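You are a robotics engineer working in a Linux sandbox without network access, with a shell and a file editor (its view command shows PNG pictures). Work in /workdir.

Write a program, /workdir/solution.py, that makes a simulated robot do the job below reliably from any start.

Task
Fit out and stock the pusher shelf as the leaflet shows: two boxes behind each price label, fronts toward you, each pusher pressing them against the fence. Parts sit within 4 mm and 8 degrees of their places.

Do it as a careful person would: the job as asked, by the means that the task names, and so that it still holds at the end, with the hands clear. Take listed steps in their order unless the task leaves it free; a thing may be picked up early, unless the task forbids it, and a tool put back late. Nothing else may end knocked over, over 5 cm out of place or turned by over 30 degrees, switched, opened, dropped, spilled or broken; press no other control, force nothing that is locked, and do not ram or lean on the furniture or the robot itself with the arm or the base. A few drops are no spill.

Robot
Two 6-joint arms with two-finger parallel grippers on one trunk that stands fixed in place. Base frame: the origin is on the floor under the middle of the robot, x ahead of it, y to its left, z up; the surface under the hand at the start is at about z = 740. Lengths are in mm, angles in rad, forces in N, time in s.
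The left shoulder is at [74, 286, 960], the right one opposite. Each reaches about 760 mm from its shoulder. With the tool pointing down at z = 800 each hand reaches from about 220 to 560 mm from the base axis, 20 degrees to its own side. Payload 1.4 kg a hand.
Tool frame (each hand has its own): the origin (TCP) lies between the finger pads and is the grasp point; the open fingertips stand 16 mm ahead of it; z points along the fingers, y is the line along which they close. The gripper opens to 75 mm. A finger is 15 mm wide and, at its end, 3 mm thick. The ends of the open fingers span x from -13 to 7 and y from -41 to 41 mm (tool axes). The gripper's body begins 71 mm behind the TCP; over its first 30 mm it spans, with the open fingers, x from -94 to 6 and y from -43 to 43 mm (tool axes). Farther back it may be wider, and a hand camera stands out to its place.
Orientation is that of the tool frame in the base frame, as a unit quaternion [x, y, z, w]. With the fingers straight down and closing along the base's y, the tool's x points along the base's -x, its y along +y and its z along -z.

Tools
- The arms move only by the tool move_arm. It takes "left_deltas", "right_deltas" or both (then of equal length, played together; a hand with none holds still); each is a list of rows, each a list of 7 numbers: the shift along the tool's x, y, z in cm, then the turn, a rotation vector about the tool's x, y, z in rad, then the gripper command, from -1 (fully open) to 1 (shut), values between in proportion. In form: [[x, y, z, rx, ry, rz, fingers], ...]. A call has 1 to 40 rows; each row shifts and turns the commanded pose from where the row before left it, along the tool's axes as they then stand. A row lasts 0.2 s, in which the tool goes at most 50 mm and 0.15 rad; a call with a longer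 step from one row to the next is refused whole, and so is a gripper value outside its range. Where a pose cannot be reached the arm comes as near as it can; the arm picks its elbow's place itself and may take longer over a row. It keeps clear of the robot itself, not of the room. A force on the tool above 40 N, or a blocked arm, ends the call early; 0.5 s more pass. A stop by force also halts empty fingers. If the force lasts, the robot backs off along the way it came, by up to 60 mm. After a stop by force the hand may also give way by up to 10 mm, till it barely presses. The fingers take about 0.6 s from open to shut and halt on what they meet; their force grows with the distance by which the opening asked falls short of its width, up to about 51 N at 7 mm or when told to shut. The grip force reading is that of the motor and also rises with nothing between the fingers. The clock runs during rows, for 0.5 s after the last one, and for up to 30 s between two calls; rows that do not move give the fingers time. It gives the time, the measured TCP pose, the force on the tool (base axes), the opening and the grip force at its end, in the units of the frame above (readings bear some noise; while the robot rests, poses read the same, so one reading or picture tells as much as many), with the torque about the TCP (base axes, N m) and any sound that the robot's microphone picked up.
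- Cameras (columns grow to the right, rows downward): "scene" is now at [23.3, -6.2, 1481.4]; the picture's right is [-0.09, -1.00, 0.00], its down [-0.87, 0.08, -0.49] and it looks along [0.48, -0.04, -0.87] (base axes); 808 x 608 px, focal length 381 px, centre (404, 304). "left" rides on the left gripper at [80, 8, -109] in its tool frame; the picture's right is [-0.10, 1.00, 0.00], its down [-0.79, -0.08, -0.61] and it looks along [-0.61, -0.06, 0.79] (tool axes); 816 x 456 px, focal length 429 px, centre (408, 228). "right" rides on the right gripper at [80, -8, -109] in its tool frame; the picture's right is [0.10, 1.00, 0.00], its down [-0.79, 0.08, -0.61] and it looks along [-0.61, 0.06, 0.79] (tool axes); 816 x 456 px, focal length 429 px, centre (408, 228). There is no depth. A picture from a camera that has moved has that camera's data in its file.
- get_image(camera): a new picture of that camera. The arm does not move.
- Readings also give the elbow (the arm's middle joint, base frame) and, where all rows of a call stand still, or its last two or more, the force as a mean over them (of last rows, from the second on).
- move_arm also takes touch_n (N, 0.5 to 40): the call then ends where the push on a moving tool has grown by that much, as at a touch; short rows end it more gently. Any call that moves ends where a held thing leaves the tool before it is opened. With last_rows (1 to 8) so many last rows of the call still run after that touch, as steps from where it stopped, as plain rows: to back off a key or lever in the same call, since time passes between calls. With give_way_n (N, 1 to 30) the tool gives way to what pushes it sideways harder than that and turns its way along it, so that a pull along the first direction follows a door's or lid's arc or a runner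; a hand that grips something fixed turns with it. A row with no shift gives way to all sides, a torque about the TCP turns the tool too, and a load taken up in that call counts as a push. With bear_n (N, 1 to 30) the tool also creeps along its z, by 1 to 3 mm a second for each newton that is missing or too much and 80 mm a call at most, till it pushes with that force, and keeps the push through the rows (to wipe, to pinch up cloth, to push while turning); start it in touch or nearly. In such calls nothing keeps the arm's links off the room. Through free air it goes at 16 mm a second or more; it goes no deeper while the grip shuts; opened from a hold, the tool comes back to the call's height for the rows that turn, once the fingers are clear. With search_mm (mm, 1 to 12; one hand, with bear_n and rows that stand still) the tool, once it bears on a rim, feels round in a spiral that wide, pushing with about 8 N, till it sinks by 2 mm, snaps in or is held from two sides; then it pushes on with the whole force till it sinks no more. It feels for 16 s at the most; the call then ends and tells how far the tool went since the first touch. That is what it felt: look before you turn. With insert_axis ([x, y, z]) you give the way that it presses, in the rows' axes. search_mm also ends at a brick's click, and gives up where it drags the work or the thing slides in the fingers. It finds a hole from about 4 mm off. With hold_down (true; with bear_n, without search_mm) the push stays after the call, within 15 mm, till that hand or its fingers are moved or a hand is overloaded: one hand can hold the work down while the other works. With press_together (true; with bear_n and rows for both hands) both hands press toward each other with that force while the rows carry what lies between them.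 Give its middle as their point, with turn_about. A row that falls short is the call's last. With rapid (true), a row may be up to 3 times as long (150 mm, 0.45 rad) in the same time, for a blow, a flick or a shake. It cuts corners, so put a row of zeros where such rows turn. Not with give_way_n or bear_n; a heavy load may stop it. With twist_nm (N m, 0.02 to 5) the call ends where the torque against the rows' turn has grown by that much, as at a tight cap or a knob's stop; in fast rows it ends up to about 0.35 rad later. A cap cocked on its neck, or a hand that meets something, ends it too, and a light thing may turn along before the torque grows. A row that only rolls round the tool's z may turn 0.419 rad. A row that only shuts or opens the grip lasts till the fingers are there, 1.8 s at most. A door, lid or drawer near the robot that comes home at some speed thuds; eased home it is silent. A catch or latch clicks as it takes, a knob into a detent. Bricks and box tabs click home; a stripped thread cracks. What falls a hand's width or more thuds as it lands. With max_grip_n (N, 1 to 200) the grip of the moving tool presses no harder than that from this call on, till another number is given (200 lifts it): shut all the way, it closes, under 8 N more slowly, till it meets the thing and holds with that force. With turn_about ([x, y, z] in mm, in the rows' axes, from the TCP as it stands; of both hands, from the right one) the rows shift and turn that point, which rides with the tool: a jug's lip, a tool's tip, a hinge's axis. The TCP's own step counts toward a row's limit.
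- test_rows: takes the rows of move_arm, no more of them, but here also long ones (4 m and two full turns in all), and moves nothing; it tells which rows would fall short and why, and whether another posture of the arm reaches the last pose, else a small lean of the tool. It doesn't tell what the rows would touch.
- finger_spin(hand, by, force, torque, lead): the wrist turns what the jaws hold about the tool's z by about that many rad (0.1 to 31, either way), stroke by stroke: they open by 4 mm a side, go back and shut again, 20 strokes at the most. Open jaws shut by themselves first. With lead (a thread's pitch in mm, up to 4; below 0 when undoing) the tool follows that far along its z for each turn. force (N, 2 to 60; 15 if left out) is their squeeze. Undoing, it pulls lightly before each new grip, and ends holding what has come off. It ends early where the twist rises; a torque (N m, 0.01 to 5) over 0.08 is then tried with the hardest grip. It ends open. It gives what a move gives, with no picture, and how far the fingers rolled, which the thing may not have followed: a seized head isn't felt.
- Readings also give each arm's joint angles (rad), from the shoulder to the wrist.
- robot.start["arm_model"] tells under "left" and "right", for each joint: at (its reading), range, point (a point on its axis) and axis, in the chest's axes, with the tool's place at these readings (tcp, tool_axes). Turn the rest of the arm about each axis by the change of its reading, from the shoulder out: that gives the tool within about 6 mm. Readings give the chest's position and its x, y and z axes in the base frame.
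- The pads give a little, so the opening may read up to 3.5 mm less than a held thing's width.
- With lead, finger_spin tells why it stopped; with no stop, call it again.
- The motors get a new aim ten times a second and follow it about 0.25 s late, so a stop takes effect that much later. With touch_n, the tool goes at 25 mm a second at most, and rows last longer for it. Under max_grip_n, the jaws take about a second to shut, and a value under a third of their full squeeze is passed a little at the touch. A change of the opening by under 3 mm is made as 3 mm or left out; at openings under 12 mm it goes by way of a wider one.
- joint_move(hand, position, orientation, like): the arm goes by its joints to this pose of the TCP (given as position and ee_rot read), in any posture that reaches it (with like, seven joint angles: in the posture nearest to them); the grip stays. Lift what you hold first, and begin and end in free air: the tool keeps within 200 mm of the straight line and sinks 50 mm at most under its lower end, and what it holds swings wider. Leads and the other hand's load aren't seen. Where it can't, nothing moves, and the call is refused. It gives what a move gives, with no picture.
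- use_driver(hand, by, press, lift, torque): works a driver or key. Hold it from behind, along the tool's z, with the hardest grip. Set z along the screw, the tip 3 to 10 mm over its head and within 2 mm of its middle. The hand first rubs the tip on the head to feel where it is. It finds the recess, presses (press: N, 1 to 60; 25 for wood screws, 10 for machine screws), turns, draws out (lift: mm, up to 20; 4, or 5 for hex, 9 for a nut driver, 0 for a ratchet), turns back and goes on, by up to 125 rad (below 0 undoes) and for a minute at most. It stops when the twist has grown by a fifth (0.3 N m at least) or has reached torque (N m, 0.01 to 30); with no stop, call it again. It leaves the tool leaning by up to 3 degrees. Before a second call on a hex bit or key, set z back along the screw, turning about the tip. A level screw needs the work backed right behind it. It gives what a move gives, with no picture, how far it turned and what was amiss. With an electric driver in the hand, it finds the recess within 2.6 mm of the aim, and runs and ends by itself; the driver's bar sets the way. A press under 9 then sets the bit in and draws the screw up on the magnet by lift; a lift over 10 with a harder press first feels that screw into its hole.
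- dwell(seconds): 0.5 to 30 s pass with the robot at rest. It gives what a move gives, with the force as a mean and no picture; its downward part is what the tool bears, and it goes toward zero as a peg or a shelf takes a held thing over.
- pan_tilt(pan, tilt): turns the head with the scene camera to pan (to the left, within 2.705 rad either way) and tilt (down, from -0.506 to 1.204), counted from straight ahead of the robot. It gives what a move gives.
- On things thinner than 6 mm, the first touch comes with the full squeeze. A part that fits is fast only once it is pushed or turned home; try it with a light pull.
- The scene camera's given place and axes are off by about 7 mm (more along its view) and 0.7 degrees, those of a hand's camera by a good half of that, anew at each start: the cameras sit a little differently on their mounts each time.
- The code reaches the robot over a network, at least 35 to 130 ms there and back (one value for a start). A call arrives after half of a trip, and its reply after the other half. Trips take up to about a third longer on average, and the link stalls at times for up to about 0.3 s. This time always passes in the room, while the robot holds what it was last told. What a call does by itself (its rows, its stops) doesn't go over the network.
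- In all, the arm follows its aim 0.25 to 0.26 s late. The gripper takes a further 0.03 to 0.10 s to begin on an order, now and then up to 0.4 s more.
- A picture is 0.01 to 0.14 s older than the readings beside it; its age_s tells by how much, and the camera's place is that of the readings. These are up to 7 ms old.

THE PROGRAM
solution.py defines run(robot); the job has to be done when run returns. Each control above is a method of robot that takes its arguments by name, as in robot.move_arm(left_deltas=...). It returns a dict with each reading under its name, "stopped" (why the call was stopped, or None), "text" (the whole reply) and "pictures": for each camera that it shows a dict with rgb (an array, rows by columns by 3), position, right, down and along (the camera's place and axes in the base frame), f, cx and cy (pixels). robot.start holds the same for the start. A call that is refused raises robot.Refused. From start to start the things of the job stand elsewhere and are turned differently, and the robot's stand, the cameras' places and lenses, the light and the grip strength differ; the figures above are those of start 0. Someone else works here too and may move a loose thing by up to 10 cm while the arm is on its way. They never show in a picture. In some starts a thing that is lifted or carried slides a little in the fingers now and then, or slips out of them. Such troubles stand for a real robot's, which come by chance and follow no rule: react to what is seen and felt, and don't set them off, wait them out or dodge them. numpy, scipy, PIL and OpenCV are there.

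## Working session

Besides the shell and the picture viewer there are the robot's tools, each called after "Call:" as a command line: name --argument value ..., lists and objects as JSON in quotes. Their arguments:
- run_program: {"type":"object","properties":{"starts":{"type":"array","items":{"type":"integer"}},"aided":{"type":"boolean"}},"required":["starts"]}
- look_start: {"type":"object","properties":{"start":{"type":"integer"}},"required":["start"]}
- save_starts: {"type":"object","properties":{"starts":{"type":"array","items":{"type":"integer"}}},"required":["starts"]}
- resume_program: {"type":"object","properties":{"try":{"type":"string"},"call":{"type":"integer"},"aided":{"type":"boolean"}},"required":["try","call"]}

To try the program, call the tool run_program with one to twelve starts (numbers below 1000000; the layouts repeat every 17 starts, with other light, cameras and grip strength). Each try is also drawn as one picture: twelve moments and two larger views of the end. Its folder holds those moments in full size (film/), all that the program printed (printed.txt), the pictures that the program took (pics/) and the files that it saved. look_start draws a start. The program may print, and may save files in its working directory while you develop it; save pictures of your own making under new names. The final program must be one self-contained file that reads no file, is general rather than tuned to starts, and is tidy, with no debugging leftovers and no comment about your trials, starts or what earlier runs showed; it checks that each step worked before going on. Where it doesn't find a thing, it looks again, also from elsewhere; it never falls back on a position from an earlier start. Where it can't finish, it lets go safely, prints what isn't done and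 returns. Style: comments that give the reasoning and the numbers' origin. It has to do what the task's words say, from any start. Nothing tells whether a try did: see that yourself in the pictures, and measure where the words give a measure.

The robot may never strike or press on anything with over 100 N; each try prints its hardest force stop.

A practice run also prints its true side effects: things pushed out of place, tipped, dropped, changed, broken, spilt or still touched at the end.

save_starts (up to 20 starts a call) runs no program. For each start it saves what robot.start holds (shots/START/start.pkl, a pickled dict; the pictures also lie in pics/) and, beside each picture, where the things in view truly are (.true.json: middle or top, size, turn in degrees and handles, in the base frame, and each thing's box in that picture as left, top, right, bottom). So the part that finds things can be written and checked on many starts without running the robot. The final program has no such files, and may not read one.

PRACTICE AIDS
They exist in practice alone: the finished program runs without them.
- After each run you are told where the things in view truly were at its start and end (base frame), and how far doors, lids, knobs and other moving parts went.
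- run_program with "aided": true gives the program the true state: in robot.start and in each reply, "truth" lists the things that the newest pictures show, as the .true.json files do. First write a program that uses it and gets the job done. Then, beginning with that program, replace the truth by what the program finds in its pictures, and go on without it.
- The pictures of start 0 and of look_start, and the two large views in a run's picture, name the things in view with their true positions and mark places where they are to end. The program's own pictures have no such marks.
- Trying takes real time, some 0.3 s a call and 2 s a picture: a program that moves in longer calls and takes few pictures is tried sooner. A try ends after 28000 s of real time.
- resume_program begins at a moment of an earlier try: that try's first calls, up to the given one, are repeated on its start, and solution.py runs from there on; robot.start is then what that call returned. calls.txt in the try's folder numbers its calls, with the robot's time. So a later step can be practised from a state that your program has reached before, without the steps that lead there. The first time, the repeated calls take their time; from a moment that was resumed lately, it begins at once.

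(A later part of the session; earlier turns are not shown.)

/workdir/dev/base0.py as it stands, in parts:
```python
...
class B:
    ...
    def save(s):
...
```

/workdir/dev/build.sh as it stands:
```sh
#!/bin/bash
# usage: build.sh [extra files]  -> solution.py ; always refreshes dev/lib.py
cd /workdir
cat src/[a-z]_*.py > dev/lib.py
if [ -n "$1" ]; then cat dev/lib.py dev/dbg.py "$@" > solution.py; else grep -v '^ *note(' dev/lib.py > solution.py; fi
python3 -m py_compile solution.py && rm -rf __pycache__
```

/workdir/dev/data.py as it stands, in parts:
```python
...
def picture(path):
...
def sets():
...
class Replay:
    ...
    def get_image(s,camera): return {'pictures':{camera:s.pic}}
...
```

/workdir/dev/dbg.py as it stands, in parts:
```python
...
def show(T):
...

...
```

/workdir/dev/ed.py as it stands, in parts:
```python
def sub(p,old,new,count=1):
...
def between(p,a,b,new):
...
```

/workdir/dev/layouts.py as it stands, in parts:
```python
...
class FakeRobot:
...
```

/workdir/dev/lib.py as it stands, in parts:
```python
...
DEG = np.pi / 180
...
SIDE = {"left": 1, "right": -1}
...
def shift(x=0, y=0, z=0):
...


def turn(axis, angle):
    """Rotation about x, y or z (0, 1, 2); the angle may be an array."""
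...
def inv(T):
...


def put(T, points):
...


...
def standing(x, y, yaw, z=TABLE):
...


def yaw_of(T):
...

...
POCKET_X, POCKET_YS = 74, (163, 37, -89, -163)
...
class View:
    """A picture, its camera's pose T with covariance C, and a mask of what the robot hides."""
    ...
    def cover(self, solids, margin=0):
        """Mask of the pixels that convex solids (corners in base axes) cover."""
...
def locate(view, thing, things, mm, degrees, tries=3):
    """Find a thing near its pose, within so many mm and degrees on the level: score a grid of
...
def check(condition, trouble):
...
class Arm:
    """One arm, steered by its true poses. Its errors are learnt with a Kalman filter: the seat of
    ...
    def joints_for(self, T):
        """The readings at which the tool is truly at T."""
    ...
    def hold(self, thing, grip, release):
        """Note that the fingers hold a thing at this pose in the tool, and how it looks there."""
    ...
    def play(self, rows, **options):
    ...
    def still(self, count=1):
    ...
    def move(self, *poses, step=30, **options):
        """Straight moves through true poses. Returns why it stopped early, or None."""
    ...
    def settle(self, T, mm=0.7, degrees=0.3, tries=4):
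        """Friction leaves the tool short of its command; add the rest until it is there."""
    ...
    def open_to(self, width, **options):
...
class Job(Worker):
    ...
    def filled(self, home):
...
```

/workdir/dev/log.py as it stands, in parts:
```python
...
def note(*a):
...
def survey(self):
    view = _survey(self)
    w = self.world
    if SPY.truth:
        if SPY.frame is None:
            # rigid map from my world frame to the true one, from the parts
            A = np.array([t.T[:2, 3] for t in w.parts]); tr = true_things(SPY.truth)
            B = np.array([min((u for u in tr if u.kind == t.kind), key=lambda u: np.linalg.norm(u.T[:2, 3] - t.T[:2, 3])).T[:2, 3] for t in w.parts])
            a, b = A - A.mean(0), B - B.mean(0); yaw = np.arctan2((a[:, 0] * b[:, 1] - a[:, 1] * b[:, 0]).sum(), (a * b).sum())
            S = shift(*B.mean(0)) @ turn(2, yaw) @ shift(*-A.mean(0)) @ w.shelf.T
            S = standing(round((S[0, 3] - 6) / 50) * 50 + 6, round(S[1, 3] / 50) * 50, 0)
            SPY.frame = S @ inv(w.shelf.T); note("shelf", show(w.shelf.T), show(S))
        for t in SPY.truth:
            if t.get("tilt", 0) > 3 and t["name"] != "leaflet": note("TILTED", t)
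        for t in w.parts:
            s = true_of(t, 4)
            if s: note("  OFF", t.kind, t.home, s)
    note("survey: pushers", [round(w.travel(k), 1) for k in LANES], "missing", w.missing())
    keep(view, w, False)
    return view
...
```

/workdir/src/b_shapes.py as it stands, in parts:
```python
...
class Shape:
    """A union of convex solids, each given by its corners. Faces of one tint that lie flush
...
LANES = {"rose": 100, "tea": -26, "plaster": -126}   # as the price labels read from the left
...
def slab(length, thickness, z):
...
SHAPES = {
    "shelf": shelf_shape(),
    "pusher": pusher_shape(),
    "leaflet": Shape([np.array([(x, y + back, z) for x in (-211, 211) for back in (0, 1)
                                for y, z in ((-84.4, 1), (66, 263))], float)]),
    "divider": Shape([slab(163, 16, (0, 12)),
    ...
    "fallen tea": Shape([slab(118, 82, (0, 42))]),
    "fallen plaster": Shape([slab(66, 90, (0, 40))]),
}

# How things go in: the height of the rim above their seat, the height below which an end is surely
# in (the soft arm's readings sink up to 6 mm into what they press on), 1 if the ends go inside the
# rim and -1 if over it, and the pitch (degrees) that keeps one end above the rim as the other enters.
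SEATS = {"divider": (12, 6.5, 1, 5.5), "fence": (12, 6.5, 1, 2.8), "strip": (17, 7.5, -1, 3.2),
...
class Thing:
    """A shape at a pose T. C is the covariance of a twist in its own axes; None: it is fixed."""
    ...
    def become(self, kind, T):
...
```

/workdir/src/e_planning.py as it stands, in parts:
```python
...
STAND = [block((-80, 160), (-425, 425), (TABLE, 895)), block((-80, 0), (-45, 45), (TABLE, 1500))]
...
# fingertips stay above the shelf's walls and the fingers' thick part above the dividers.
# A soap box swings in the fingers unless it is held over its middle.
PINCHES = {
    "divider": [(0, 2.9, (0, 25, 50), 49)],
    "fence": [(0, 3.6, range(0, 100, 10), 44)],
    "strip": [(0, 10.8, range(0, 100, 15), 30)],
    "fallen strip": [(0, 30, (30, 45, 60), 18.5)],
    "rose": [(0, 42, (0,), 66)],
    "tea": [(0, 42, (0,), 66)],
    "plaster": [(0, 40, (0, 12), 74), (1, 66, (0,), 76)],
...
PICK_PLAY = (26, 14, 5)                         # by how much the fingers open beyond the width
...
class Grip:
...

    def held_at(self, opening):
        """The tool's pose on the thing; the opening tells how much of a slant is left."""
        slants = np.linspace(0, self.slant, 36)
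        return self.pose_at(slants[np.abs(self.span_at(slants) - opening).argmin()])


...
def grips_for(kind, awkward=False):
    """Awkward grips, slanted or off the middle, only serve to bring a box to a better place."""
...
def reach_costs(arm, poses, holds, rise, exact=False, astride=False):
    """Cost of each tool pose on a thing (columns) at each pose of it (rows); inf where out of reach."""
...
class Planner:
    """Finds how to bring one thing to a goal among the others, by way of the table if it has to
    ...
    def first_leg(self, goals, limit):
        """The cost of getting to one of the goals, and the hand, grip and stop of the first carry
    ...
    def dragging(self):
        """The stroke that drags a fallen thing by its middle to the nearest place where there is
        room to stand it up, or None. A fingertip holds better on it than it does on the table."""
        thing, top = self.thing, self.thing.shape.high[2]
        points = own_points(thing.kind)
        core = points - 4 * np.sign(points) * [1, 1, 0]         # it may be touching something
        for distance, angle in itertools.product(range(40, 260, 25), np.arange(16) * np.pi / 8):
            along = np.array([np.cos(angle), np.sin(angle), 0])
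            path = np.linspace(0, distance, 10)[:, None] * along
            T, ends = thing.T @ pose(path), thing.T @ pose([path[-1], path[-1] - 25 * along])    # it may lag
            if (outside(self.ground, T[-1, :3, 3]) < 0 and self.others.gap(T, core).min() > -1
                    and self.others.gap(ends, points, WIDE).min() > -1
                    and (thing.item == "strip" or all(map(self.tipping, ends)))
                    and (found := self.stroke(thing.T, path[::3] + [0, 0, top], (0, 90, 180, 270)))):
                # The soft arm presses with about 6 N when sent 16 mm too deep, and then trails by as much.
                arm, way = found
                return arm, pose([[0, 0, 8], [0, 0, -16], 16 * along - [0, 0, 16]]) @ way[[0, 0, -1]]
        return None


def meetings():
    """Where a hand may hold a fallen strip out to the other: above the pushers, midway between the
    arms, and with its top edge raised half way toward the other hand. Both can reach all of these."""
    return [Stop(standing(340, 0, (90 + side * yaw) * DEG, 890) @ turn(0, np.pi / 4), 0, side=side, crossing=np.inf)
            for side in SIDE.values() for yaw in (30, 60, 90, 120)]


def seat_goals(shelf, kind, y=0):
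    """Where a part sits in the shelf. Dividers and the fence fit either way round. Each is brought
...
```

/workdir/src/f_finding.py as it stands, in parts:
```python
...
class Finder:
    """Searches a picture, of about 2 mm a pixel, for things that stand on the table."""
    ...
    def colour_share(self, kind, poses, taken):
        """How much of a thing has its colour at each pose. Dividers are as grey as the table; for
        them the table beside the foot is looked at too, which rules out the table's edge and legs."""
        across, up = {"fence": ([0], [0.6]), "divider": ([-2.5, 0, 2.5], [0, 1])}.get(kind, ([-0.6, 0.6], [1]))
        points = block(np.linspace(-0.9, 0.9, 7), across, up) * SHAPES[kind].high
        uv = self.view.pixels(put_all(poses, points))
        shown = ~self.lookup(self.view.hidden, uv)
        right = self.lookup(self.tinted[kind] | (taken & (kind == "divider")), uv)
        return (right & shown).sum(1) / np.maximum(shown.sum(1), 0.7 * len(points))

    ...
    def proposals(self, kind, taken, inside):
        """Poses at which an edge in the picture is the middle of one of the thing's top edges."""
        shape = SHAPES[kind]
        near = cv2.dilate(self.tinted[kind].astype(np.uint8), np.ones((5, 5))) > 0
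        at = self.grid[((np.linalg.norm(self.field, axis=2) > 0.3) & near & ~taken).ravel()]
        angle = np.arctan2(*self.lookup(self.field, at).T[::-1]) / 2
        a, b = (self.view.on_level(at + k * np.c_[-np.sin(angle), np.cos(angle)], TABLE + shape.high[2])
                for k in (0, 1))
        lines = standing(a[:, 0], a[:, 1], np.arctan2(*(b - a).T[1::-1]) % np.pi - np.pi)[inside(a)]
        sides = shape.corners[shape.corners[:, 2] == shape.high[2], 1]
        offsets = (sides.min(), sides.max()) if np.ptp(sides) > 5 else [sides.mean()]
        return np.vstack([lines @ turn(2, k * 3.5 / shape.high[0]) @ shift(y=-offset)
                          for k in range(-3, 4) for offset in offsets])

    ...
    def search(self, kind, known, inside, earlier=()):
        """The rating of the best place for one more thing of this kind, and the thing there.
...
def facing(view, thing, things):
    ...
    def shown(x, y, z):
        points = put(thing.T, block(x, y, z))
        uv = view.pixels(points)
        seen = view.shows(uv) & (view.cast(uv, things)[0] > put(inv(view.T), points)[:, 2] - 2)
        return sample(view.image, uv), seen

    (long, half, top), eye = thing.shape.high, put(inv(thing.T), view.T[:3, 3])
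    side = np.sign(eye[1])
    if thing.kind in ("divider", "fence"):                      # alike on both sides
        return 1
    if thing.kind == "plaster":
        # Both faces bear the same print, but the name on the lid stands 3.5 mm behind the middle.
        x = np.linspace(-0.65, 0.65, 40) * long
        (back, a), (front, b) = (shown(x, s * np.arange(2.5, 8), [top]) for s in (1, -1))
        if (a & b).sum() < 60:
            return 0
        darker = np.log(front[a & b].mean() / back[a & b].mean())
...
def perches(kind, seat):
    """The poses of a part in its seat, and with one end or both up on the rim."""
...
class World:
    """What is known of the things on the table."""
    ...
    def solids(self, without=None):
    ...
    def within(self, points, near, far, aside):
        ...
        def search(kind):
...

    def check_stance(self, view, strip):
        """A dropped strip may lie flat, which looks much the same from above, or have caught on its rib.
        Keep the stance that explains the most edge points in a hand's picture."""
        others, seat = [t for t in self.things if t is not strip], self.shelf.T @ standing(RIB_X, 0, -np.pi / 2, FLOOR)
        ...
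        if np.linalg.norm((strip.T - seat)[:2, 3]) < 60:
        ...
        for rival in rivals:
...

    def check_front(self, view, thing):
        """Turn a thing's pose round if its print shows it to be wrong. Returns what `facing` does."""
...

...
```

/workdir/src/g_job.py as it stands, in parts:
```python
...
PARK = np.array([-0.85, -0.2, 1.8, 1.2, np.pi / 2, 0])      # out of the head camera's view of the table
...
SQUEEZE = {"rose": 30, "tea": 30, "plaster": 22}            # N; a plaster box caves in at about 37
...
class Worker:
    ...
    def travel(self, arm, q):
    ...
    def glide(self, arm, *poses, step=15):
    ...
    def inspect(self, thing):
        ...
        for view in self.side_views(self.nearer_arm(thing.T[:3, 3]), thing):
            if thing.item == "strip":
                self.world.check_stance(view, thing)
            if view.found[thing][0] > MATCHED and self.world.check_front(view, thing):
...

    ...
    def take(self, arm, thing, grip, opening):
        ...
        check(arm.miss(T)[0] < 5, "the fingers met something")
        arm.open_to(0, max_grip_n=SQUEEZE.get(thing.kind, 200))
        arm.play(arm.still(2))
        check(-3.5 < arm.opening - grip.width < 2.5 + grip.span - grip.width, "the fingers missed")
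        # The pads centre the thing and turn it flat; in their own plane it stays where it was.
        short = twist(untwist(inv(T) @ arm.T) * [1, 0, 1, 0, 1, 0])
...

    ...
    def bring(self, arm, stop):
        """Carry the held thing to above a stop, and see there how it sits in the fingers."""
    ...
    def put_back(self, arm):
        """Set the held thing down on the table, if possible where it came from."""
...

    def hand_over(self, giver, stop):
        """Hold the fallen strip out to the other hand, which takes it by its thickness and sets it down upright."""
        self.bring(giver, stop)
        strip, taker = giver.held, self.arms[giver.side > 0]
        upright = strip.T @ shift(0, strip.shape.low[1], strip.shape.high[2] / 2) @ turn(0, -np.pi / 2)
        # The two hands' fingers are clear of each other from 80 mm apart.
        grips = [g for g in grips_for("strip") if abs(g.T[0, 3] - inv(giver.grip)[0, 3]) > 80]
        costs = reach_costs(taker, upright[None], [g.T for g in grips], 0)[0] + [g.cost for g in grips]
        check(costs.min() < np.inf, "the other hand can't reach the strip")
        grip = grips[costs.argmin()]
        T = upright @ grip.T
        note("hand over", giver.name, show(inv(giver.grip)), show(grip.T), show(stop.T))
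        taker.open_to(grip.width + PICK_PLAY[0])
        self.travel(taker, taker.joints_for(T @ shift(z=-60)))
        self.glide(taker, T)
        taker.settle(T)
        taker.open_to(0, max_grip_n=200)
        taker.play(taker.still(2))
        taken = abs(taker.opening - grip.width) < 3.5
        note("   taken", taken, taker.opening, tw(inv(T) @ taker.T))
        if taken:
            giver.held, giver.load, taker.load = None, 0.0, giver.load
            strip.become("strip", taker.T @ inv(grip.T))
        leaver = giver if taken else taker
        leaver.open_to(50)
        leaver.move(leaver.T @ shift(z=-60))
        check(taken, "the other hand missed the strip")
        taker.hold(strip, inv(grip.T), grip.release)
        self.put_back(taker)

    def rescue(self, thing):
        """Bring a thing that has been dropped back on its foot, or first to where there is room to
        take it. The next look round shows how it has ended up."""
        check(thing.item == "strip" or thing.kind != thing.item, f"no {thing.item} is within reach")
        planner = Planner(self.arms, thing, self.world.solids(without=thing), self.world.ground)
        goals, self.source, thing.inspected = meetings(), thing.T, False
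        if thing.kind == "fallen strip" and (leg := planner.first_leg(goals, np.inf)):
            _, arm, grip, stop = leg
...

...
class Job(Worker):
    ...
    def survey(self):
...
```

```bash
cd /workdir; python3 - <<'E'
exec(open('dev/ed.py').read())
sub('b_shapes.py','''    "fallen plaster": Shape([slab(66, 90, (0, 40))]),
}
''','''    "fallen plaster": Shape([slab(66, 90, (0, 40))]),
}
# The fence lies on its foot's shoulder and its top edge, 7 degrees past the level.
SHAPES["fallen fence"] = Shape([put(shift(z=6.7) @ turn(0, -97 * DEG) @ shift(z=-6), solid)
                                for solid in SHAPES["fence"].solids])
''')
sub('e_planning.py','''# A soap box swings in the fingers unless it is held over its middle.
''','''# A soap box swings in the fingers unless it is held over its middle. A fallen fence is taken by its
# foot, which stands 4 mm proud of its plate.
''')
sub('e_planning.py','''    "fallen strip": [(0, 30, (30, 45, 60), 18.5)],
''','''    "fallen strip": [(0, 30, (30, 45, 60), 18.5)],
    "fallen fence": [(0, 12, (15, 30, 45, 60), 25.5)],
''')
sub('e_planning.py','''    def held_at(self, opening):''','''    def fits(self, opening):
        """Whether the shut fingers have got the thing. The pads give by up to 3.5 mm."""
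        return max(self.width - 3.5, 1) < opening < self.span + 2.5

    def held_at(self, opening):''')
sub('e_planning.py','''(thing.item == "strip" or all(map(self.tipping, ends)))''','''(thing.item not in LANES or all(map(self.tipping, ends)))''')
sub('e_planning.py','''Where a hand may hold a fallen strip out to the other: above the pushers, midway between the
    arms, and with''','''Where a hand may hold a fallen part out to the other: above the pushers, midway between the
    arms, and with''')
sub('f_finding.py','''        across, up = {"fence": ([0], [0.6]), "divider": ([-2.5, 0, 2.5], [0, 1])}.get(kind, ([-0.6, 0.6], [1]))
''','''        across, up = {"fence": ([0], [0.6]), "fallen fence": ([0.35, 0.8], [0.4]),
                      "divider": ([-2.5, 0, 2.5], [0, 1])}.get(kind, ([-0.6, 0.6], [1]))
''')
sub('f_finding.py','''        sides = shape.corners[shape.corners[:, 2] == shape.high[2], 1]
''','''        if kind == "fallen fence":                              # its foot may lie on either side
            lines = np.vstack([lines, lines @ turn(2, np.pi)])
        sides = shape.corners[shape.corners[:, 2] > shape.high[2] - 2, 1]
''')
sub('f_finding.py','''    if thing.kind in ("divider", "fence"):                      # alike on both sides''','''    if thing.item in ("divider", "fence"):                      # they bear no print''')
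between('f_finding.py','    def check_stance(','    def check_front(','''    def check_stance(self, view, part):
        """A dropped strip or fence may lie flat, which looks much the same from above, or have caught
        in its seat. Keep the stance that explains the most edge points in a hand's picture."""
        item, others = part.item, [t for t in self.things if t is not part]
        seat, level = seat_goals(self.shelf, item)[0].T, standing(*part.T[:2, 3], yaw_of(part.T))
        rivals = [Thing(item, level), Thing("fallen " + item, level)]
        if item == "fence":
            rivals.append(Thing("fallen fence", level @ turn(2, np.pi)))
        if np.linalg.norm((part.T - seat)[:2, 3]) < 60:
            rivals += [Thing(item, T) for T in perches(item, seat)]
        for rival in rivals:
            match, count = locate(view, rival, others + [rival], *((12, 2.5) if rival.on_shelf else (25, 5)))
            if match > 0.48 and match * count > 1.1 * np.prod(view.found[part]):
                note("   stance", part.kind, *view.found[part], rival.kind, show(rival.T), match, count)
                part.become(rival.kind, rival.T)
                view.found[part] = match, count

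''')
sub('g_job.py','''            if thing.item == "strip":
                self.world.check_stance''','''            if thing.item in ("strip", "fence"):
                self.world.check_stance''')
sub('g_job.py','''        arm.open_to(0, max_grip_n=SQUEEZE.get(thing.kind, 200))
        arm.play(arm.still(2))
        check(-3.5 < arm.opening - grip.width < 2.5 + grip.span - grip.width, "the fingers missed")
''','''        if thing.kind == "fallen fence":        # a fingertip slides along the plate up to the foot
            self.glide(arm, shift(z=-8) @ T, step=4)
        arm.open_to(0, max_grip_n=SQUEEZE.get(thing.kind, 200))
        arm.play(arm.still(2))
        check(grip.fits(arm.opening), "the fingers missed")
''')
between('g_job.py','    def hand_over(','    def rescue(','''    def hand_over(self, giver, stop):
        """Hold a fallen part out to the other hand, which takes it by its thickness and sets it down upright."""
        self.bring(giver, stop)
        part, taker = giver.held, self.arms[giver.side > 0]
        upright = part.T @ shift(0, part.shape.low[1], part.shape.high[2] / 2) @ turn(0, -np.pi / 2)
        # The two hands' fingers are clear of each other from 80 mm apart.
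        grips = [g for g in grips_for(part.item) if abs(g.T[0, 3] - inv(giver.grip)[0, 3]) > 80]
        costs = reach_costs(taker, upright[None], [g.T for g in grips], 0)[0] + [g.cost for g in grips]
        check(costs.min() < np.inf, f"the other hand can't reach the {part.item}")
        grip = grips[costs.argmin()]
        T = upright @ grip.T
        taker.open_to(grip.width + PICK_PLAY[0])
        self.travel(taker, taker.joints_for(T @ shift(z=-60)))
        self.glide(taker, T)
        taker.settle(T)
        taker.open_to(0, max_grip_n=200)
        taker.play(taker.still(2))
        taken = grip.fits(taker.opening)
        if taken:
            giver.held, giver.load, taker.load = None, 0.0, giver.load
            part.become(part.item, taker.T @ inv(grip.T))
        leaver = giver if taken else taker
        leaver.open_to(50)
        leaver.move(leaver.T @ shift(z=-60))
        check(taken, f"the other hand missed the {part.item}")
        taker.hold(part, inv(grip.T), grip.release)
        self.put_back(taker)

''')
sub('g_job.py','''        check(thing.item == "strip" or thing.kind != thing.item, f"no {thing.item} is within reach")
        planner = Planner(self.arms, thing, self.world.solids(without=thing), self.world.ground)
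        goals, self.source, thing.inspected = meetings(), thing.T, False
        if thing.kind == "fallen strip" and (leg := planner.first_leg(goals, np.inf)):''','''        fallen = thing.kind != thing.item
        check(fallen or thing.item == "strip", f"no {thing.item} is within reach")
        planner = Planner(self.arms, thing, self.world.solids(without=thing), self.world.ground)
        goals, self.source, thing.inspected = meetings(), thing.T, False
        if fallen and thing.kind in PINCHES and (leg := planner.first_leg(goals, np.inf)):''')
E
dev/build.sh dev/log.py; cat > dev/fencefind.py <<'E'
exec(open('/workdir/dev/data.py').read())
def test(s,pic,tag):
    r=FakeRobot(s%17); arms=[Arm(r,n) for n in SIDE]
    for a in arms: a.q=PARK
    v=View(pic); v.hidden=v.cover(STAND[:1]+[s for a in arms for s in a.solids()],3); f=Finder(v)
    try: w=World(f); w.survey(f)
    except Trouble as e: print(s,e); return
    kinds=[t.kind for t in w.parts if t.item=='fence']
    w.parts=[t for t in w.parts if t.item not in ('fence','divider')]
    out=[f.search(k,w.things,lambda p:w.within(p,-260,320,640)) for k in ('fence','fallen fence')]
    print(tag,kinds,*[f"{r:.2f} {show(t.T)[[0,1,5]] if t else None}" for r,t in out],flush=True)
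if sys.argv[1]=='f':
    for s,run in ((214,'054_start214'),(145,'044_start145')):
        for p in sorted(glob.glob(f'/workdir/runs/{run}/pics/*_scene.png'))[-2:]: test(s,picture(p),p[-30:])
else:
    for s,d,pic in list(sets())[-90:][int(sys.argv[1])::2]:
        if 'start181' not in d: test(s,pic,d[-12:])
E
OMP_NUM_THREADS=1 python3 dev/fencefind.py f; (OMP_NUM_THREADS=1 python3 dev/fencefind.py 0 > /tmp/ff0.txt &  OMP_NUM_THREADS=1 python3 dev/fencefind.py 1 > /tmp/ff1.txt; wait); cat /tmp/ff0.txt /tmp/ff1.txt | sed 's/\[ *-\?[0-9][^]]*\]//g' | awk '{print $1,$2,$(NF-1),$NF}' | sed "s/_start/:/; s/\['//; s/'\]//" | tr '\n' ';'
```

```text
54_start214/pics/382_scene.png ['fallen fence'] 0.30 [369.4 -99.3 -82.2] 0.67 [393.1 -95.3  97.8]
54_start214/pics/440_scene.png ['fallen fence'] 0.30 [369.4 -99.7 -82.2] 0.67 [393.  -95.4  97.8]
44_start145/pics/380_scene.png [] 0.08 [330.5  -6.4 -99.5] 0.28 [335.5  -7.7 -90.4]
44_start145/pics/436_scene.png [] 0.11 [335.2 -10.1 -81.8] 0.27 [338.3  -8.6 -89.4]
s/040:9 fence 0.55 0.29;/041:14 fence 0.62 0.37;s/041:4 fence 0.50 0.31;042:126 fence 0.64 0.50;042:128 fence 0.56 0.31;042:130 fence 0.56 0.35;042:132 fence 0.57 0.32;042:134 fence 0.63 0.26;042:136 fence 0.62 0.46;043:126 fence 0.64 0.51;043:130 fence 0.56 0.35;043:137 fence 0.57 0.32;044:142 fence 0.59 0.35;044:144 fence 0.63 0.34;044:146 fence 0.60 0.39;044:148 fence 0.63 0.34;044:150 fence 0.56 0.33;044:152 fence 0.61 0.41;045:154 fence 0.51 0.30;045:156 fence 0.53 0.31;045:158 fence 0.62 0.34;045:160 fence 0.63 0.46;045:162 fence 0.65 0.34;045:164 fence 0.61 0.36;046:166 fence 0.62 0.33;046:168 fence 0.56 0.28;046:170 fence 0.59 0.42;046:172 fence 0.57 0.30;046:174 fence 0.58 0.30;046:176 fence 0.52 0.38;049:182 fence 0.56 0.35;049:184 fence 0.56 0.29;049:186 fence 0.59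 0.36;049:188 fence 0.57 0.35;049:192 fence 0.48 0.33;049:197 fence 0.46 0.29;054:199 fence 0.60 0.27;054:201 fence 0.62 0.36;054:204 fence 0.55 0.47;054:206 fence 0.59 0.27;054:210 fence 0.58 0.38;054:214 fence 0.53 0.33;/041:10 fence 0.53 0.36;s/041:2 fence 0.50 0.26;s/041:8 fence 0.56 0.32;042:127 fence 0.59 0.27;042:129 fence 0.53 0.35;042:131 fence 0.61 0.35;042:133 fence 0.61 0.37;042:135 fence 0.57 0.43;042:137 fence 0.57 0.32;043:129 fence 0.54 0.32;043:135 fence 0.58 0.38;043:141 fence 0.67 0.39;044:143 fence 0.58 0.48;044:145 fence 0.58 0.25;044:147 fence 0.60 0.34;044:149 fence 0.59 0.32;044:151 fence 0.62 0.29;044:153 fence 0.53 0.53;045:155 fence 0.60 0.25;045:157 fence 0.57 0.34;045:159 fence 0.55 0.43;045:161 fence 0.54 0.31;045:163 fence 0.52 0.36;045:165 fence 0.51 0.33;046:167 fence 0.59 0.37;046:169 fence 0.57 0.42;046:171 fence 0.52 0.25;046:173 fence 0.58 0.35;046:175 fence 0.66 0.41;049:183 fence 0.58 0.31;049:185 fence 0.59 0.27;049:187 fence 0.52 0.35;049:190 fence 0.53 0.30;049:194 fence 0.55 0.43;049:198 fence 0.51 0.33;054:200 fence 0.64 0.35;054:203 fence 0.51 0.36;054:205 fence 0.52 0.33;054:209 fence 0.64 0.39;054:211 fence 0.60 0.46;054:215 fence 0.54 0.35;
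```

```bash
cd /workdir; python3 - <<'E'
from PIL import Image
im=Image.open('runs/044_start145/pics/436_scene.png').convert('RGB').crop((200,200,620,460)).resize((1260,780),Image.LANCZOS); im.save('pics/f145.png')
E
cat runs/044_start145/printed.txt | head; grep -n "slipped\|TILTED\|leg" runs/044_start145/log.txt 2>/dev/null | head -20; ls runs/044_start145/pics/*.png | sed 's/.*\///' | tr '\n' ' ' | cut -c700-1500
```

```text
fence: the fence has slipped out of the fingers
looking round: not found standing on the table: fence
looking round: not found standing on the table: fence
looking round: not found standing on the table: fence
Not done: fence, price strip, lock the rose pusher, lock the tea pusher, lock the plaster pusher, front tea box, front plaster box, front rose box, back tea box, back plaster box, back rose box, release the rose pusher, release the tea pusher, release the plaster pusher
 260_right.png 273_right.png 276_scene.png 280_left.png 283_left.png 293_left.png 304_scene.png 307_right.png 310_right.png 313_right.png 317_right.png 320_right.png 327_left.png 333_right.png 340_left.png 346_right.png 351_right.png 357_left.png 362_right.png 368_left.png 374_right.png 380_scene.png 383_right.png 388_left.png 393_right.png 399_left.png 404_right.png 408_right.png 414_left.png 419_right.png 424_left.png 429_right.png 436_scene.png 439_right.png 444_left.png 449_right.png 454_left.png 460_right.png 464_right.png 469_left.png 475_right.png 481_left.png 486_right.png 
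```

View /workdir/pics/f145.png

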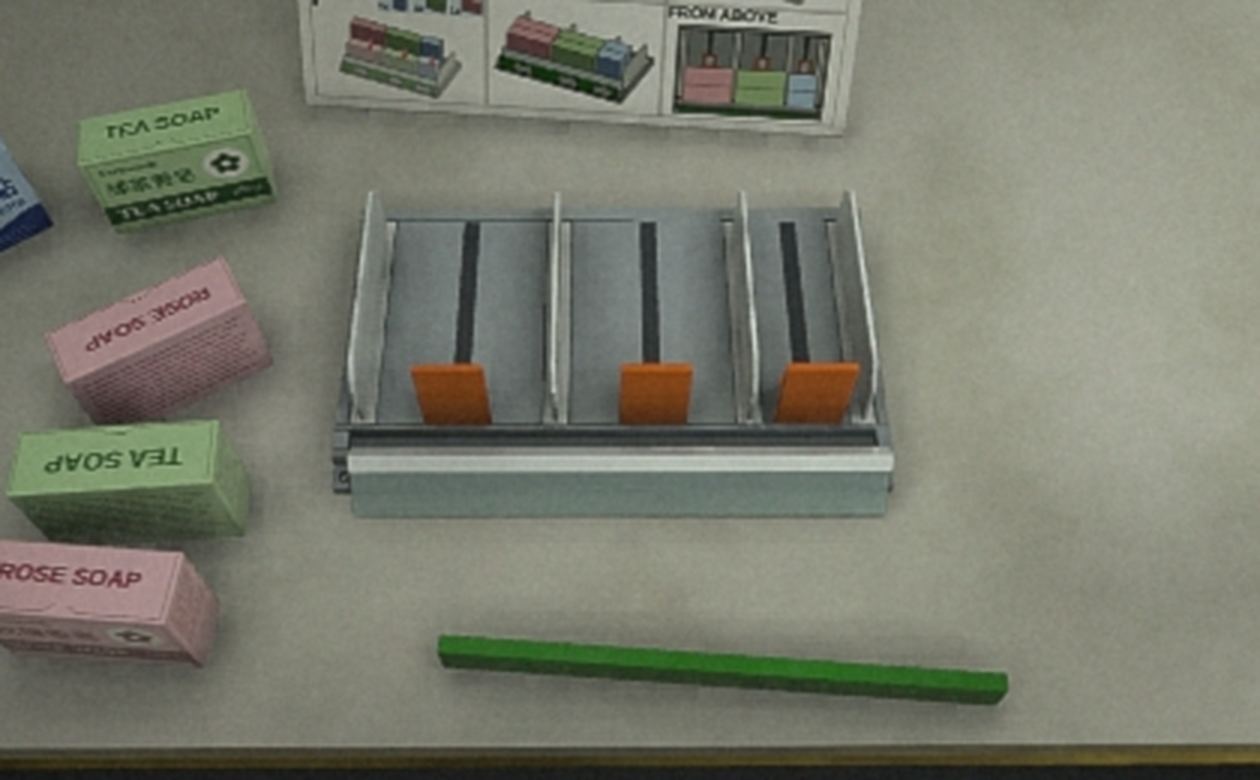

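```bash
cd /workdir; cat > dev/seated4.py <<'E'

# ---- for a resumed try: the dividers are already in
_winit = World.__init__
def winit(self, finder):
    _winit(self, finder)
    for k, y in enumerate(POCKET_YS):
        t = Thing("divider", seat_goals(self.shelf, "divider", y)[0].T); t.home = f"divider {k + 1}"; self.parts.append(t)
World.__init__ = winit
E
cat > dev/untilfence.py <<'E'

class Done(Exception): pass
_stages = Job.stages_left
def stages_left(self):
    if self.filled("fence") or SPY.calls > 450: raise Done
    return _stages(self)
Job.stages_left = stages_left
_run2 = run
def run(robot):
    with contextlib.suppress(Done): _run2(robot)
E
dev/build.sh dev/log.py dev/seated4.py dev/untilfence.py; sed -n 270,280p runs/054_start214/calls.txt; grep -n "get_image" runs/044_start145/calls.txt | sed -n 58,68p
```

```text
270 456.0 s move_arm
271 456.4 s move_arm
272 457.6 s move_arm
273 458.6 s move_arm
274 463.6 s move_arm
275 464.4 s move_arm
276 464.5 s get_image
277 471.6 s move_arm
278 472.4 s move_arm
279 472.5 s get_image
280 475.5 s move_arm
278:278 516.9 s get_image
281:281 527.5 s get_image
284:284 529.9 s get_image
291:291 542.7 s get_image
297:297 552.4 s get_image
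303:303 563.4 s get_image
309:309 575.4 s get_image
313:313 586.4 s get_image
319:319 600.9 s get_image
324:324 613.5 s get_image
329:329 625.2 s get_image
```

Call:
resume_program --try "054_start214" --call 275 --aided true

```text
start 214: the program crashed; ended at 464 s after 0 calls; force stops 0; side effects: none; picture: runs/055_start214/film.png
truly, at the start (base frame, mm): shelf divider middle [469.0, -314.0, 773.0], turned -94.0 degrees; shelf divider middle [527.0, -397.0, 773.0], turned -72.0 degrees; shelf divider middle [494.0, -476.0, 773.0], turned -88.0 degrees; shelf divider middle [559.0, -563.0, 773.0], turned -70.0 degrees; front fence middle [406.0, -99.0, 763.0], turned -82.0 degrees; rose soap box middle [378.0, 149.0, 781.0], turned -106.0 degrees; rose soap box middle [552.0, 197.0, 781.0], turned -80.0 degrees; tea soap box middle [469.0, 182.0, 781.0], turned -94.0 degrees; tea soap box middle [651.0, 233.0, 781.0], turned 94.0 degrees; plaster box middle [469.0, 351.0, 785.0], turned 169.0 degrees; plaster box middle [562.0, 340.0, 785.0], turned -98.0 degrees; price strip middle [325.0, -217.0, 755.0], turned 88.0 degrees; right pusher middle [506.0, -226.0, 788.0], slid to -0.0 (shut 0.0, open 135.0); middle pusher middle [506.0, -126.0, 788.0], slid to -0.0 (shut 0.0, open 135.0); left pusher middle [506.0, 0.0, 788.0], slid to -0.0 (shut 0.0, open 135.0)
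truly, at the end (base frame, mm): shelf divider middle [580.0, -189.0, 783.0], turned -90.0 degrees; shelf divider middle [580.0, -263.0, 783.0], turned -90.0 degrees; shelf divider middle [580.0, -63.0, 783.0], turned -90.0 degrees; shelf divider middle [580.0, 63.0, 783.0], turned -90.0 degrees; front fence middle [373.0, -100.0, 745.0], turned -82.0 degrees; rose soap box middle [378.0, 149.0, 781.0], turned -106.0 degrees; rose soap box middle [552.0, 197.0, 781.0], turned -80.0 degrees; tea soap box middle [469.0, 182.0, 781.0], turned -94.0 degrees; tea soap box middle [651.0, 233.0, 781.0], turned 94.0 degrees; plaster box middle [469.0, 351.0, 785.0], turned 169.0 degrees; plaster box middle [562.0, 340.0, 785.0], turned -98.0 degrees; price strip middle [325.0, -217.0, 755.0], turned 88.0 degrees
truly, parts that move: right pusher slides from 0 (shut) to 135 (open) mm: -0 at the start, -0 to -0 on the way, -0 at the end; middle pusher slides from 0 (shut) to 135 (open) mm: -0 at the start, -0 to -0 on the way, -0 at the end; left pusher slides from 0 (shut) to 135 (open) mm: -0 at the start, -0 to -0 on the way, -0 at the end
real 0 cpu 1 calls 0
Traceback (most recent call last):
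  File "solution.py", line 2505, in run
    with contextlib.suppress(Done): _run2(robot)
                                    ~~~~~^^^^^^^
  File "solution.py", line 2463, in run
    _run(SPY)
    ~~~~^^^^^
  File "solution.py", line 2326, in run
    job = Job(robot)
  File "solution.py", line 2187, in __init__
    super().__init__(robot)
    ~~~~~~~~~~~~~~~~^^^^^^^
  File "solution.py", line 1729, in __init__
    self.arms = [Arm(robot, name) for name in SIDE]
                 ~~~^^^^^^^^^^^^^
  File "solution.py", line 634, in __init__
    self.mount = inv(self.read) @ View(robot.start["pictures"][name]).given
                                       ~~~~~~~~~~~~~~~~~~~~~~~^^^^^^
KeyError: 'left'
```

```bash
cd /workdir; cat >> dev/seated4.py <<'E'
_run1 = run
def run(robot):
    robot.start["pictures"] = {n: robot.get_image(camera=n)["pictures"][n] for n in SIDE}
    _run1(robot)
E
dev/build.sh dev/log.py dev/seated4.py dev/untilfence.py
```

```text
(no output)
```

Call:
resume_program --try "054_start214" --call 275 --aided true

```text
start 214: the program crashed; ended at 470 s after 8 calls; force stops 0; side effects: none; picture: runs/056_start214/film.png
truly, at the start (base frame, mm): shelf divider middle [469.0, -314.0, 773.0], turned -94.0 degrees; shelf divider middle [527.0, -397.0, 773.0], turned -72.0 degrees; shelf divider middle [494.0, -476.0, 773.0], turned -88.0 degrees; shelf divider middle [559.0, -563.0, 773.0], turned -70.0 degrees; front fence middle [406.0, -99.0, 763.0], turned -82.0 degrees; rose soap box middle [378.0, 149.0, 781.0], turned -106.0 degrees; rose soap box middle [552.0, 197.0, 781.0], turned -80.0 degrees; tea soap box middle [469.0, 182.0, 781.0], turned -94.0 degrees; tea soap box middle [651.0, 233.0, 781.0],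 turned 94.0 degrees; plaster box middle [469.0, 351.0, 785.0], turned 169.0 degrees; plaster box middle [562.0, 340.0, 785.0], turned -98.0 degrees; price strip middle [325.0, -217.0, 755.0], turned 88.0 degrees; right pusher middle [506.0, -226.0, 788.0], slid to -0.0 (shut 0.0, open 135.0); middle pusher middle [506.0, -126.0, 788.0], slid to -0.0 (shut 0.0, open 135.0); left pusher middle [506.0, 0.0, 788.0], slid to -0.0 (shut 0.0, open 135.0)
truly, at the end (base frame, mm): shelf divider middle [580.0, -189.0, 783.0], turned -90.0 degrees; shelf divider middle [580.0, -263.0, 783.0], turned -90.0 degrees; shelf divider middle [580.0, -63.0, 783.0], turned -90.0 degrees; shelf divider middle [580.0, 63.0, 783.0], turned -90.0 degrees; front fence middle [373.0, -100.0, 745.0], turned -82.0 degrees; rose soap box middle [378.0, 149.0, 781.0], turned -106.0 degrees; rose soap box middle [552.0, 197.0, 781.0], turned -80.0 degrees; tea soap box middle [469.0, 182.0, 781.0], turned -94.0 degrees; tea soap box middle [651.0, 233.0, 781.0], turned 94.0 degrees; plaster box middle [469.0, 351.0, 785.0], turned 169.0 degrees; plaster box middle [562.0, 340.0, 785.0], turned -98.0 degrees; price strip middle [325.0, -217.0, 755.0], turned 88.0 degrees
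truly, parts that move: right pusher slides from 0 (shut) to 135 (open) mm: -0 at the start, -0 to -0 on the way, -0 at the end; middle pusher slides from 0 (shut) to 135 (open) mm: -0 at the start, -0 to -0 on the way, -0 at the end; left pusher slides from 0 (shut) to 135 (open) mm: -0 at the start, -0 to -0 on the way, -0 at the end
real 9 cpu 8 calls 6
Traceback (most recent call last):
  File "solution.py", line 2509, in run
    with contextlib.suppress(Done): _run2(robot)
                                    ~~~~~^^^^^^^
  File "solution.py", line 2499, in run
    _run1(robot)
    ~~~~~^^^^^^^
  File "solution.py", line 2463, in run
    _run(SPY)
    ~~~~^^^^^
  File "solution.py", line 2328, in run
    job.work()
    ~~~~~~~~^^
  File "solution.py", line 2310, in work
    self.find_shelf()
    ~~~~~~~~~~~~~~~^^
  File "solution.py", line 2271, in find_shelf
    self.survey()
    ~~~~~~~~~~~^^
  File "solution.py", line 2486, in survey3
    return _survey3(self)
  File "solution.py", line 2476, in survey2
    view = _survey2(self)
  File "solution.py", line 2443, in survey
    B = np.array([min((u for u in tr if u.kind == t.kind), key=lambda u: np.linalg.norm(u.T[:2, 3] - t.T[:2, 3])).T[:2, 3] for t in w.parts])
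                  ~~~^^^^^^^^^^^^^^^^^^^^^^^^^^^^^^^^^^^^^^^^^^^^^^^^^^^^^^^^^^^^^^^^^^^^^^^^^^^^^^^^^^^^^^^^^^^^
ValueError: min() iterable argument is empty
```

```bash
cd /workdir; python3 - <<'E'
s=open('dev/log.py').read()
s=s.replace("A = np.array([t.T[:2, 3] for t in w.parts]);","up = [t for t in w.parts if t.kind == t.item and t.kind != 'fence']; A = np.array([t.T[:2, 3] for t in up]);").replace(".T[:2, 3] for t in w.parts])\n            a, b",".T[:2, 3] for t in up])\n            a, b")
open('dev/log.py','w').write(s)
E
dev/build.sh dev/log.py dev/seated4.py dev/untilfence.py
```

```text
(no output)
```

Call:
resume_program --try "054_start214" --call 275 --aided true

```text
start 214: the program ran to its end; ended at 809 s after 193 calls; force stops 0; side effects: none; picture: runs/057_start214/film.png
truly, at the start (base frame, mm): shelf divider middle [469.0, -314.0, 773.0], turned -94.0 degrees; shelf divider middle [527.0, -397.0, 773.0], turned -72.0 degrees; shelf divider middle [494.0, -476.0, 773.0], turned -88.0 degrees; shelf divider middle [559.0, -563.0, 773.0], turned -70.0 degrees; front fence middle [406.0, -99.0, 763.0], turned -82.0 degrees; rose soap box middle [378.0, 149.0, 781.0], turned -106.0 degrees; rose soap box middle [552.0, 197.0, 781.0], turned -80.0 degrees; tea soap box middle [469.0, 182.0, 781.0], turned -94.0 degrees; tea soap box middle [651.0, 233.0, 781.0], turned 94.0 degrees; plaster box middle [469.0, 351.0, 785.0], turned 169.0 degrees; plaster box middle [562.0, 340.0, 785.0], turned -98.0 degrees; price strip middle [325.0, -217.0, 755.0], turned 88.0 degrees; right pusher middle [506.0, -226.0, 788.0], slid to -0.0 (shut 0.0, open 135.0); middle pusher middle [506.0, -126.0, 788.0], slid to -0.0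 (shut 0.0, open 135.0); left pusher middle [506.0, 0.0, 788.0], slid to -0.0 (shut 0.0, open 135.0)
truly, at the end (base frame, mm): shelf divider middle [580.0, -189.0, 783.0], turned -90.0 degrees; shelf divider middle [580.0, -263.0, 783.0], turned -90.0 degrees; shelf divider middle [580.0, -63.0, 783.0], turned -90.0 degrees; shelf divider middle [580.0, 63.0, 783.0], turned -90.0 degrees; front fence middle [487.0, -100.0, 773.0], turned 90.0 degrees; rose soap box middle [378.0, 149.0, 781.0], turned -106.0 degrees; rose soap box middle [552.0, 197.0, 781.0], turned -80.0 degrees; tea soap box middle [469.0, 182.0, 781.0], turned -94.0 degrees; tea soap box middle [651.0, 233.0, 781.0], turned 94.0 degrees; plaster box middle [469.0, 351.0, 785.0], turned 169.0 degrees; plaster box middle [562.0, 340.0, 785.0], turned -98.0 degrees; price strip middle [325.0, -217.0, 755.0], turned 88.0 degrees
truly, parts that move: right pusher slides from 0 (shut) to 135 (open) mm: -0 at the start, -0 to -0 on the way, -0 at the end; middle pusher slides from 0 (shut) to 135 (open) mm: -0 at the start, -0 to -0 on the way, -0 at the end; left pusher slides from 0 (shut) to 135 (open) mm: -0 at the start, -0 to 1.5 on the way, -0 at the end
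fence: the fallen fence is not where it was
real 227 cpu 98 calls 191
```

```bash
cd /workdir; awk '/fence|leg|at grip|bias|slide|stance|fa0|TILT/' runs/057_start214/log.txt | cut -c1-260 | head -70
```

```text
[6 469]    found fence 0.28 False
[6 469]    or fallen fence 0.67
[6 469] TILTED {'name': 'front fence', 'centre': [373.0, -100.0, 745.0], 'size': [340.0, 12.0, 46.0], 'yaw': -82.0, 'tilt': 97, 'foot_top_z': [736.0, 753.0]}
[12 484]   look l sh0.66/906 pu0.58/96 pu0.59/105 pu0.61/86 di0.76/166 di0.76/151 di0.80/101 di0.64/57 ro0.65/82 te0.55/46 fa0.58/98 corr [-10.7   -1.84  -5.05   0.81  -2.92   0.52]  w=75.1
[15 493]   look l sh0.64/664 pu0.60/158 pu0.65/114 di0.77/110 di0.79/149 di0.77/117 di0.75/46 st0.73/68 ro0.62/101 te0.51/102 fa0.62/205 corr [-2.65  0.01 -0.71  0.47 -0.42 -0.08]  w=75.1
[18 504]   look l sh0.67/552 pu0.72/90 di0.69/149 di0.76/186 di0.75/21 ro0.54/144 ro0.46/39 te0.75/27 fa0.69/81 corr [-1.96  1.14 -0.38  0.03 -0.35 -0.14]  w=75.1
[21 514]   look l sh0.65/802 pu0.68/118 pu0.59/137 di0.70/224 di0.81/68 st0.67/56 fa0.67/105 corr [ 0.08 -0.24  2.94  0.41 -0.09 -0.07]  w=75.1
[24 522]   look l sh0.69/589 pu0.63/104 pu0.72/89 di0.72/84 di0.68/160 di0.70/124 ro0.56/139 ro0.55/28 te0.52/59 te0.71/52 fa0.61/228 corr [-1.75  0.16  0.93  0.09 -0.56  0.02]  w=75.1
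[34 542]   look r sh0.65/715 pu0.63/125 pu0.56/142 di0.64/117 di0.68/168 di0.65/163 di0.75/76 st0.73/117 ro0.57/123 te0.71/18 te0.46/26 pl0.73/17 fa0.57/150 corr [-2.01 -0.55  2.77 -0.5  -0.64 -0.22]  w=74.8
[37 553]   look r sh0.62/603 pu0.72/30 pu0.64/122 pu0.58/87 di0.71/157 di0.76/138 di0.62/60 st0.81/160 fa0.62/217 corr [-2.06 -1.51  3.43  0.16 -1.03 -0.45]  w=74.8
[40 561]   look r sh0.54/680 pu0.60/64 pu0.67/89 pu0.63/131 di0.70/42 di0.62/110 di0.77/84 di0.61/125 st0.75/184 ro0.78/33 ro0.68/47 te0.69/53 te0.66/45 pl0.68/34 pl0.78/17 fa0.49/238 corr [-3.16 -3.11  1.01  0.29 -1.12 -0.15]  w=74.8
[43 571]   look r sh0.70/553 pu0.62/112 pu0.60/128 di0.73/205 di0.66/124 st0.66/136 fa0.66/150 corr [-2.36  1.18 -1.21  0.36 -0.36  0.18]  w=74.8
[46 578]    found fence 0.3 False
[46 578]    or fallen fence 0.78
[46 578] TILTED {'name': 'front fence', 'centre': [373.0, -100.0, 745.0], 'size': [340.0, 12.0, 46.0], 'yaw': -82.0, 'tilt': 97, 'foot_top_z': [736.0, 753.0]}
[68 606]   look l sh0.64/621 pu0.52/35 pu0.52/65 pu0.61/54 di0.74/117 di0.74/41 di0.75/86 di0.62/48 st0.78/115 ro0.55/140 ro0.66/47 te0.68/71 te0.69/33 pl0.65/124 pl0.74/21 fa0.65/305 corr [-0.15 -0.21 -0.64 -0.    0.03 -0.05] true-est [ 0.  -0.9  0. ] dyaw 1.
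[73 614]   look r sh0.60/694 pu0.46/42 pu0.75/62 pu0.77/21 di0.62/118 di0.71/16 di0.73/43 st0.76/142 ro0.56/70 ro0.48/76 te0.50/97 te0.59/31 fa0.56/498 corr [ 0.24  0.28  0.15 -0.28 -0.2  -0.17] true-est [ 0.5  0.3 -1.7] dyaw 0.2 tilt 97 (est 0) w=74.8
[76 619]   look r sh0.55/448 pu0.70/39 pu0.73/57 di0.72/32 di0.67/103 di0.70/77 st0.77/239 ro0.52/58 te0.59/43 te0.59/19 fa0.64/308 corr [ 0.06  0.9  -0.37  0.15  0.06 -0.02] true-est [-1.  -0.2  0. ] dyaw -0.6 tilt 0 (est 0) w=74.8
[76 619] STEP fence
[76 619] leg right fallen fence [393.2 -95.6 740.    0.   -0.   97.7] [ 15.    0.   25.5 180.    0.  180. ] goal [340.   0. 890.  45.   0.   0.]
[80 628]   look r sh0.56/773 pu0.61/166 pu0.66/54 di0.71/121 di0.69/141 st0.73/150 ro0.55/27 ro0.44/85 te0.36/21 fa0.58/262 corr [-1.91 -0.73 -0.5   0.06 -0.13 -0.15] true-est [-0.2 -0.1 -1.7] dyaw 0.2 tilt 97 (est 0) w=37.7
[83 631]   look r sh0.58/872 pu0.58/197 pu0.87/38 di0.67/100 di0.66/113 st0.66/194 ro0.53/32 fa0.14/267 corr [-0.53 -0.28  0.07 -0.03 -0.01  0.  ] true-est [-29.1 -26.4  -1.7] dyaw 0.2 tilt 97 (est 0) w=37.7
[89 644]    found fence 0.28 False
[89 644]    or fallen fence 0.6
[89 644] TILTED {'name': 'front fence', 'centre': [403.0, -125.0, 745.0], 'size': [340.0, 12.0, 46.0], 'yaw': -82.0, 'tilt': 97, 'foot_top_z': [736.0, 753.0]}
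[92 653]   look r sh0.60/734 pu0.61/46 pu0.81/54 pu0.55/48 di0.77/70 di0.67/121 di0.78/57 st0.88/30 ro0.58/75 ro0.53/92 te0.53/91 te0.56/82 fa0.61/417 corr [ 0.41 -1.07  0.17  0.04 -0.07  0.05] true-est [-0.6  0.4 -1.7] dyaw 0.3 tilt 97 (est 0) w=47.9
[92 653] STEP fence
[92 653] leg right fallen fence [ 423.1 -119.4  740.     0.     0.    97.6] [ 15.    0.   25.5 180.    0.  180. ] goal [340.   0. 890.  45.   0.   0.]
[96 662]   look r sh0.58/653 pu0.67/155 pu0.45/138 di0.75/127 di0.68/173 st0.71/173 ro0.46/43 te0.49/43 fa0.54/262 corr [-0.29 -0.38 -0.31  0.02  0.04  0.01] true-est [-0.3 -0.  -1.7] dyaw 0.2 tilt 97 (est 0) w=37.7
[99 665]   look r sh0.55/639 pu0.67/165 pu0.53/245 di0.74/100 di0.65/141 st0.73/230 fa0.53/274 corr [-0.19  0.22  0.09 -0.03 -0.03 -0.02] true-est [-0.3 -0.2 -1.7] dyaw 0.1 tilt 97 (est 0) w=37.7
[102 669]    at grip [-0.36  0.52  0.05 -0.03 -0.02  0.02] 0.77
[106 672]    bias opening 10.9
[112 688]    slide [-0.55  0.48 -0.47] 2.14 0.72
[125 703]    bias opening 3.4
[133 720]    slide [ 0.59 -0.63  0.09] 1.02 0.89
[146 744] STEP fence
[146 744] leg right fence [405.3 -93.5 740.    0.    0.  -89.8] [-40.   0.  44. 180.  10.  -0.] 0 goal [490.2 -97.4 750.   -0.   -0.  -90.1]
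[155 760]    at grip [ 0.33  0.03 -0.1  -0.   -0.05  0.07] 0.81
[158 762]    bias opening 3.4
[164 770]    slide [-0.15  0.02 -0.48] 1.85 0.9
```

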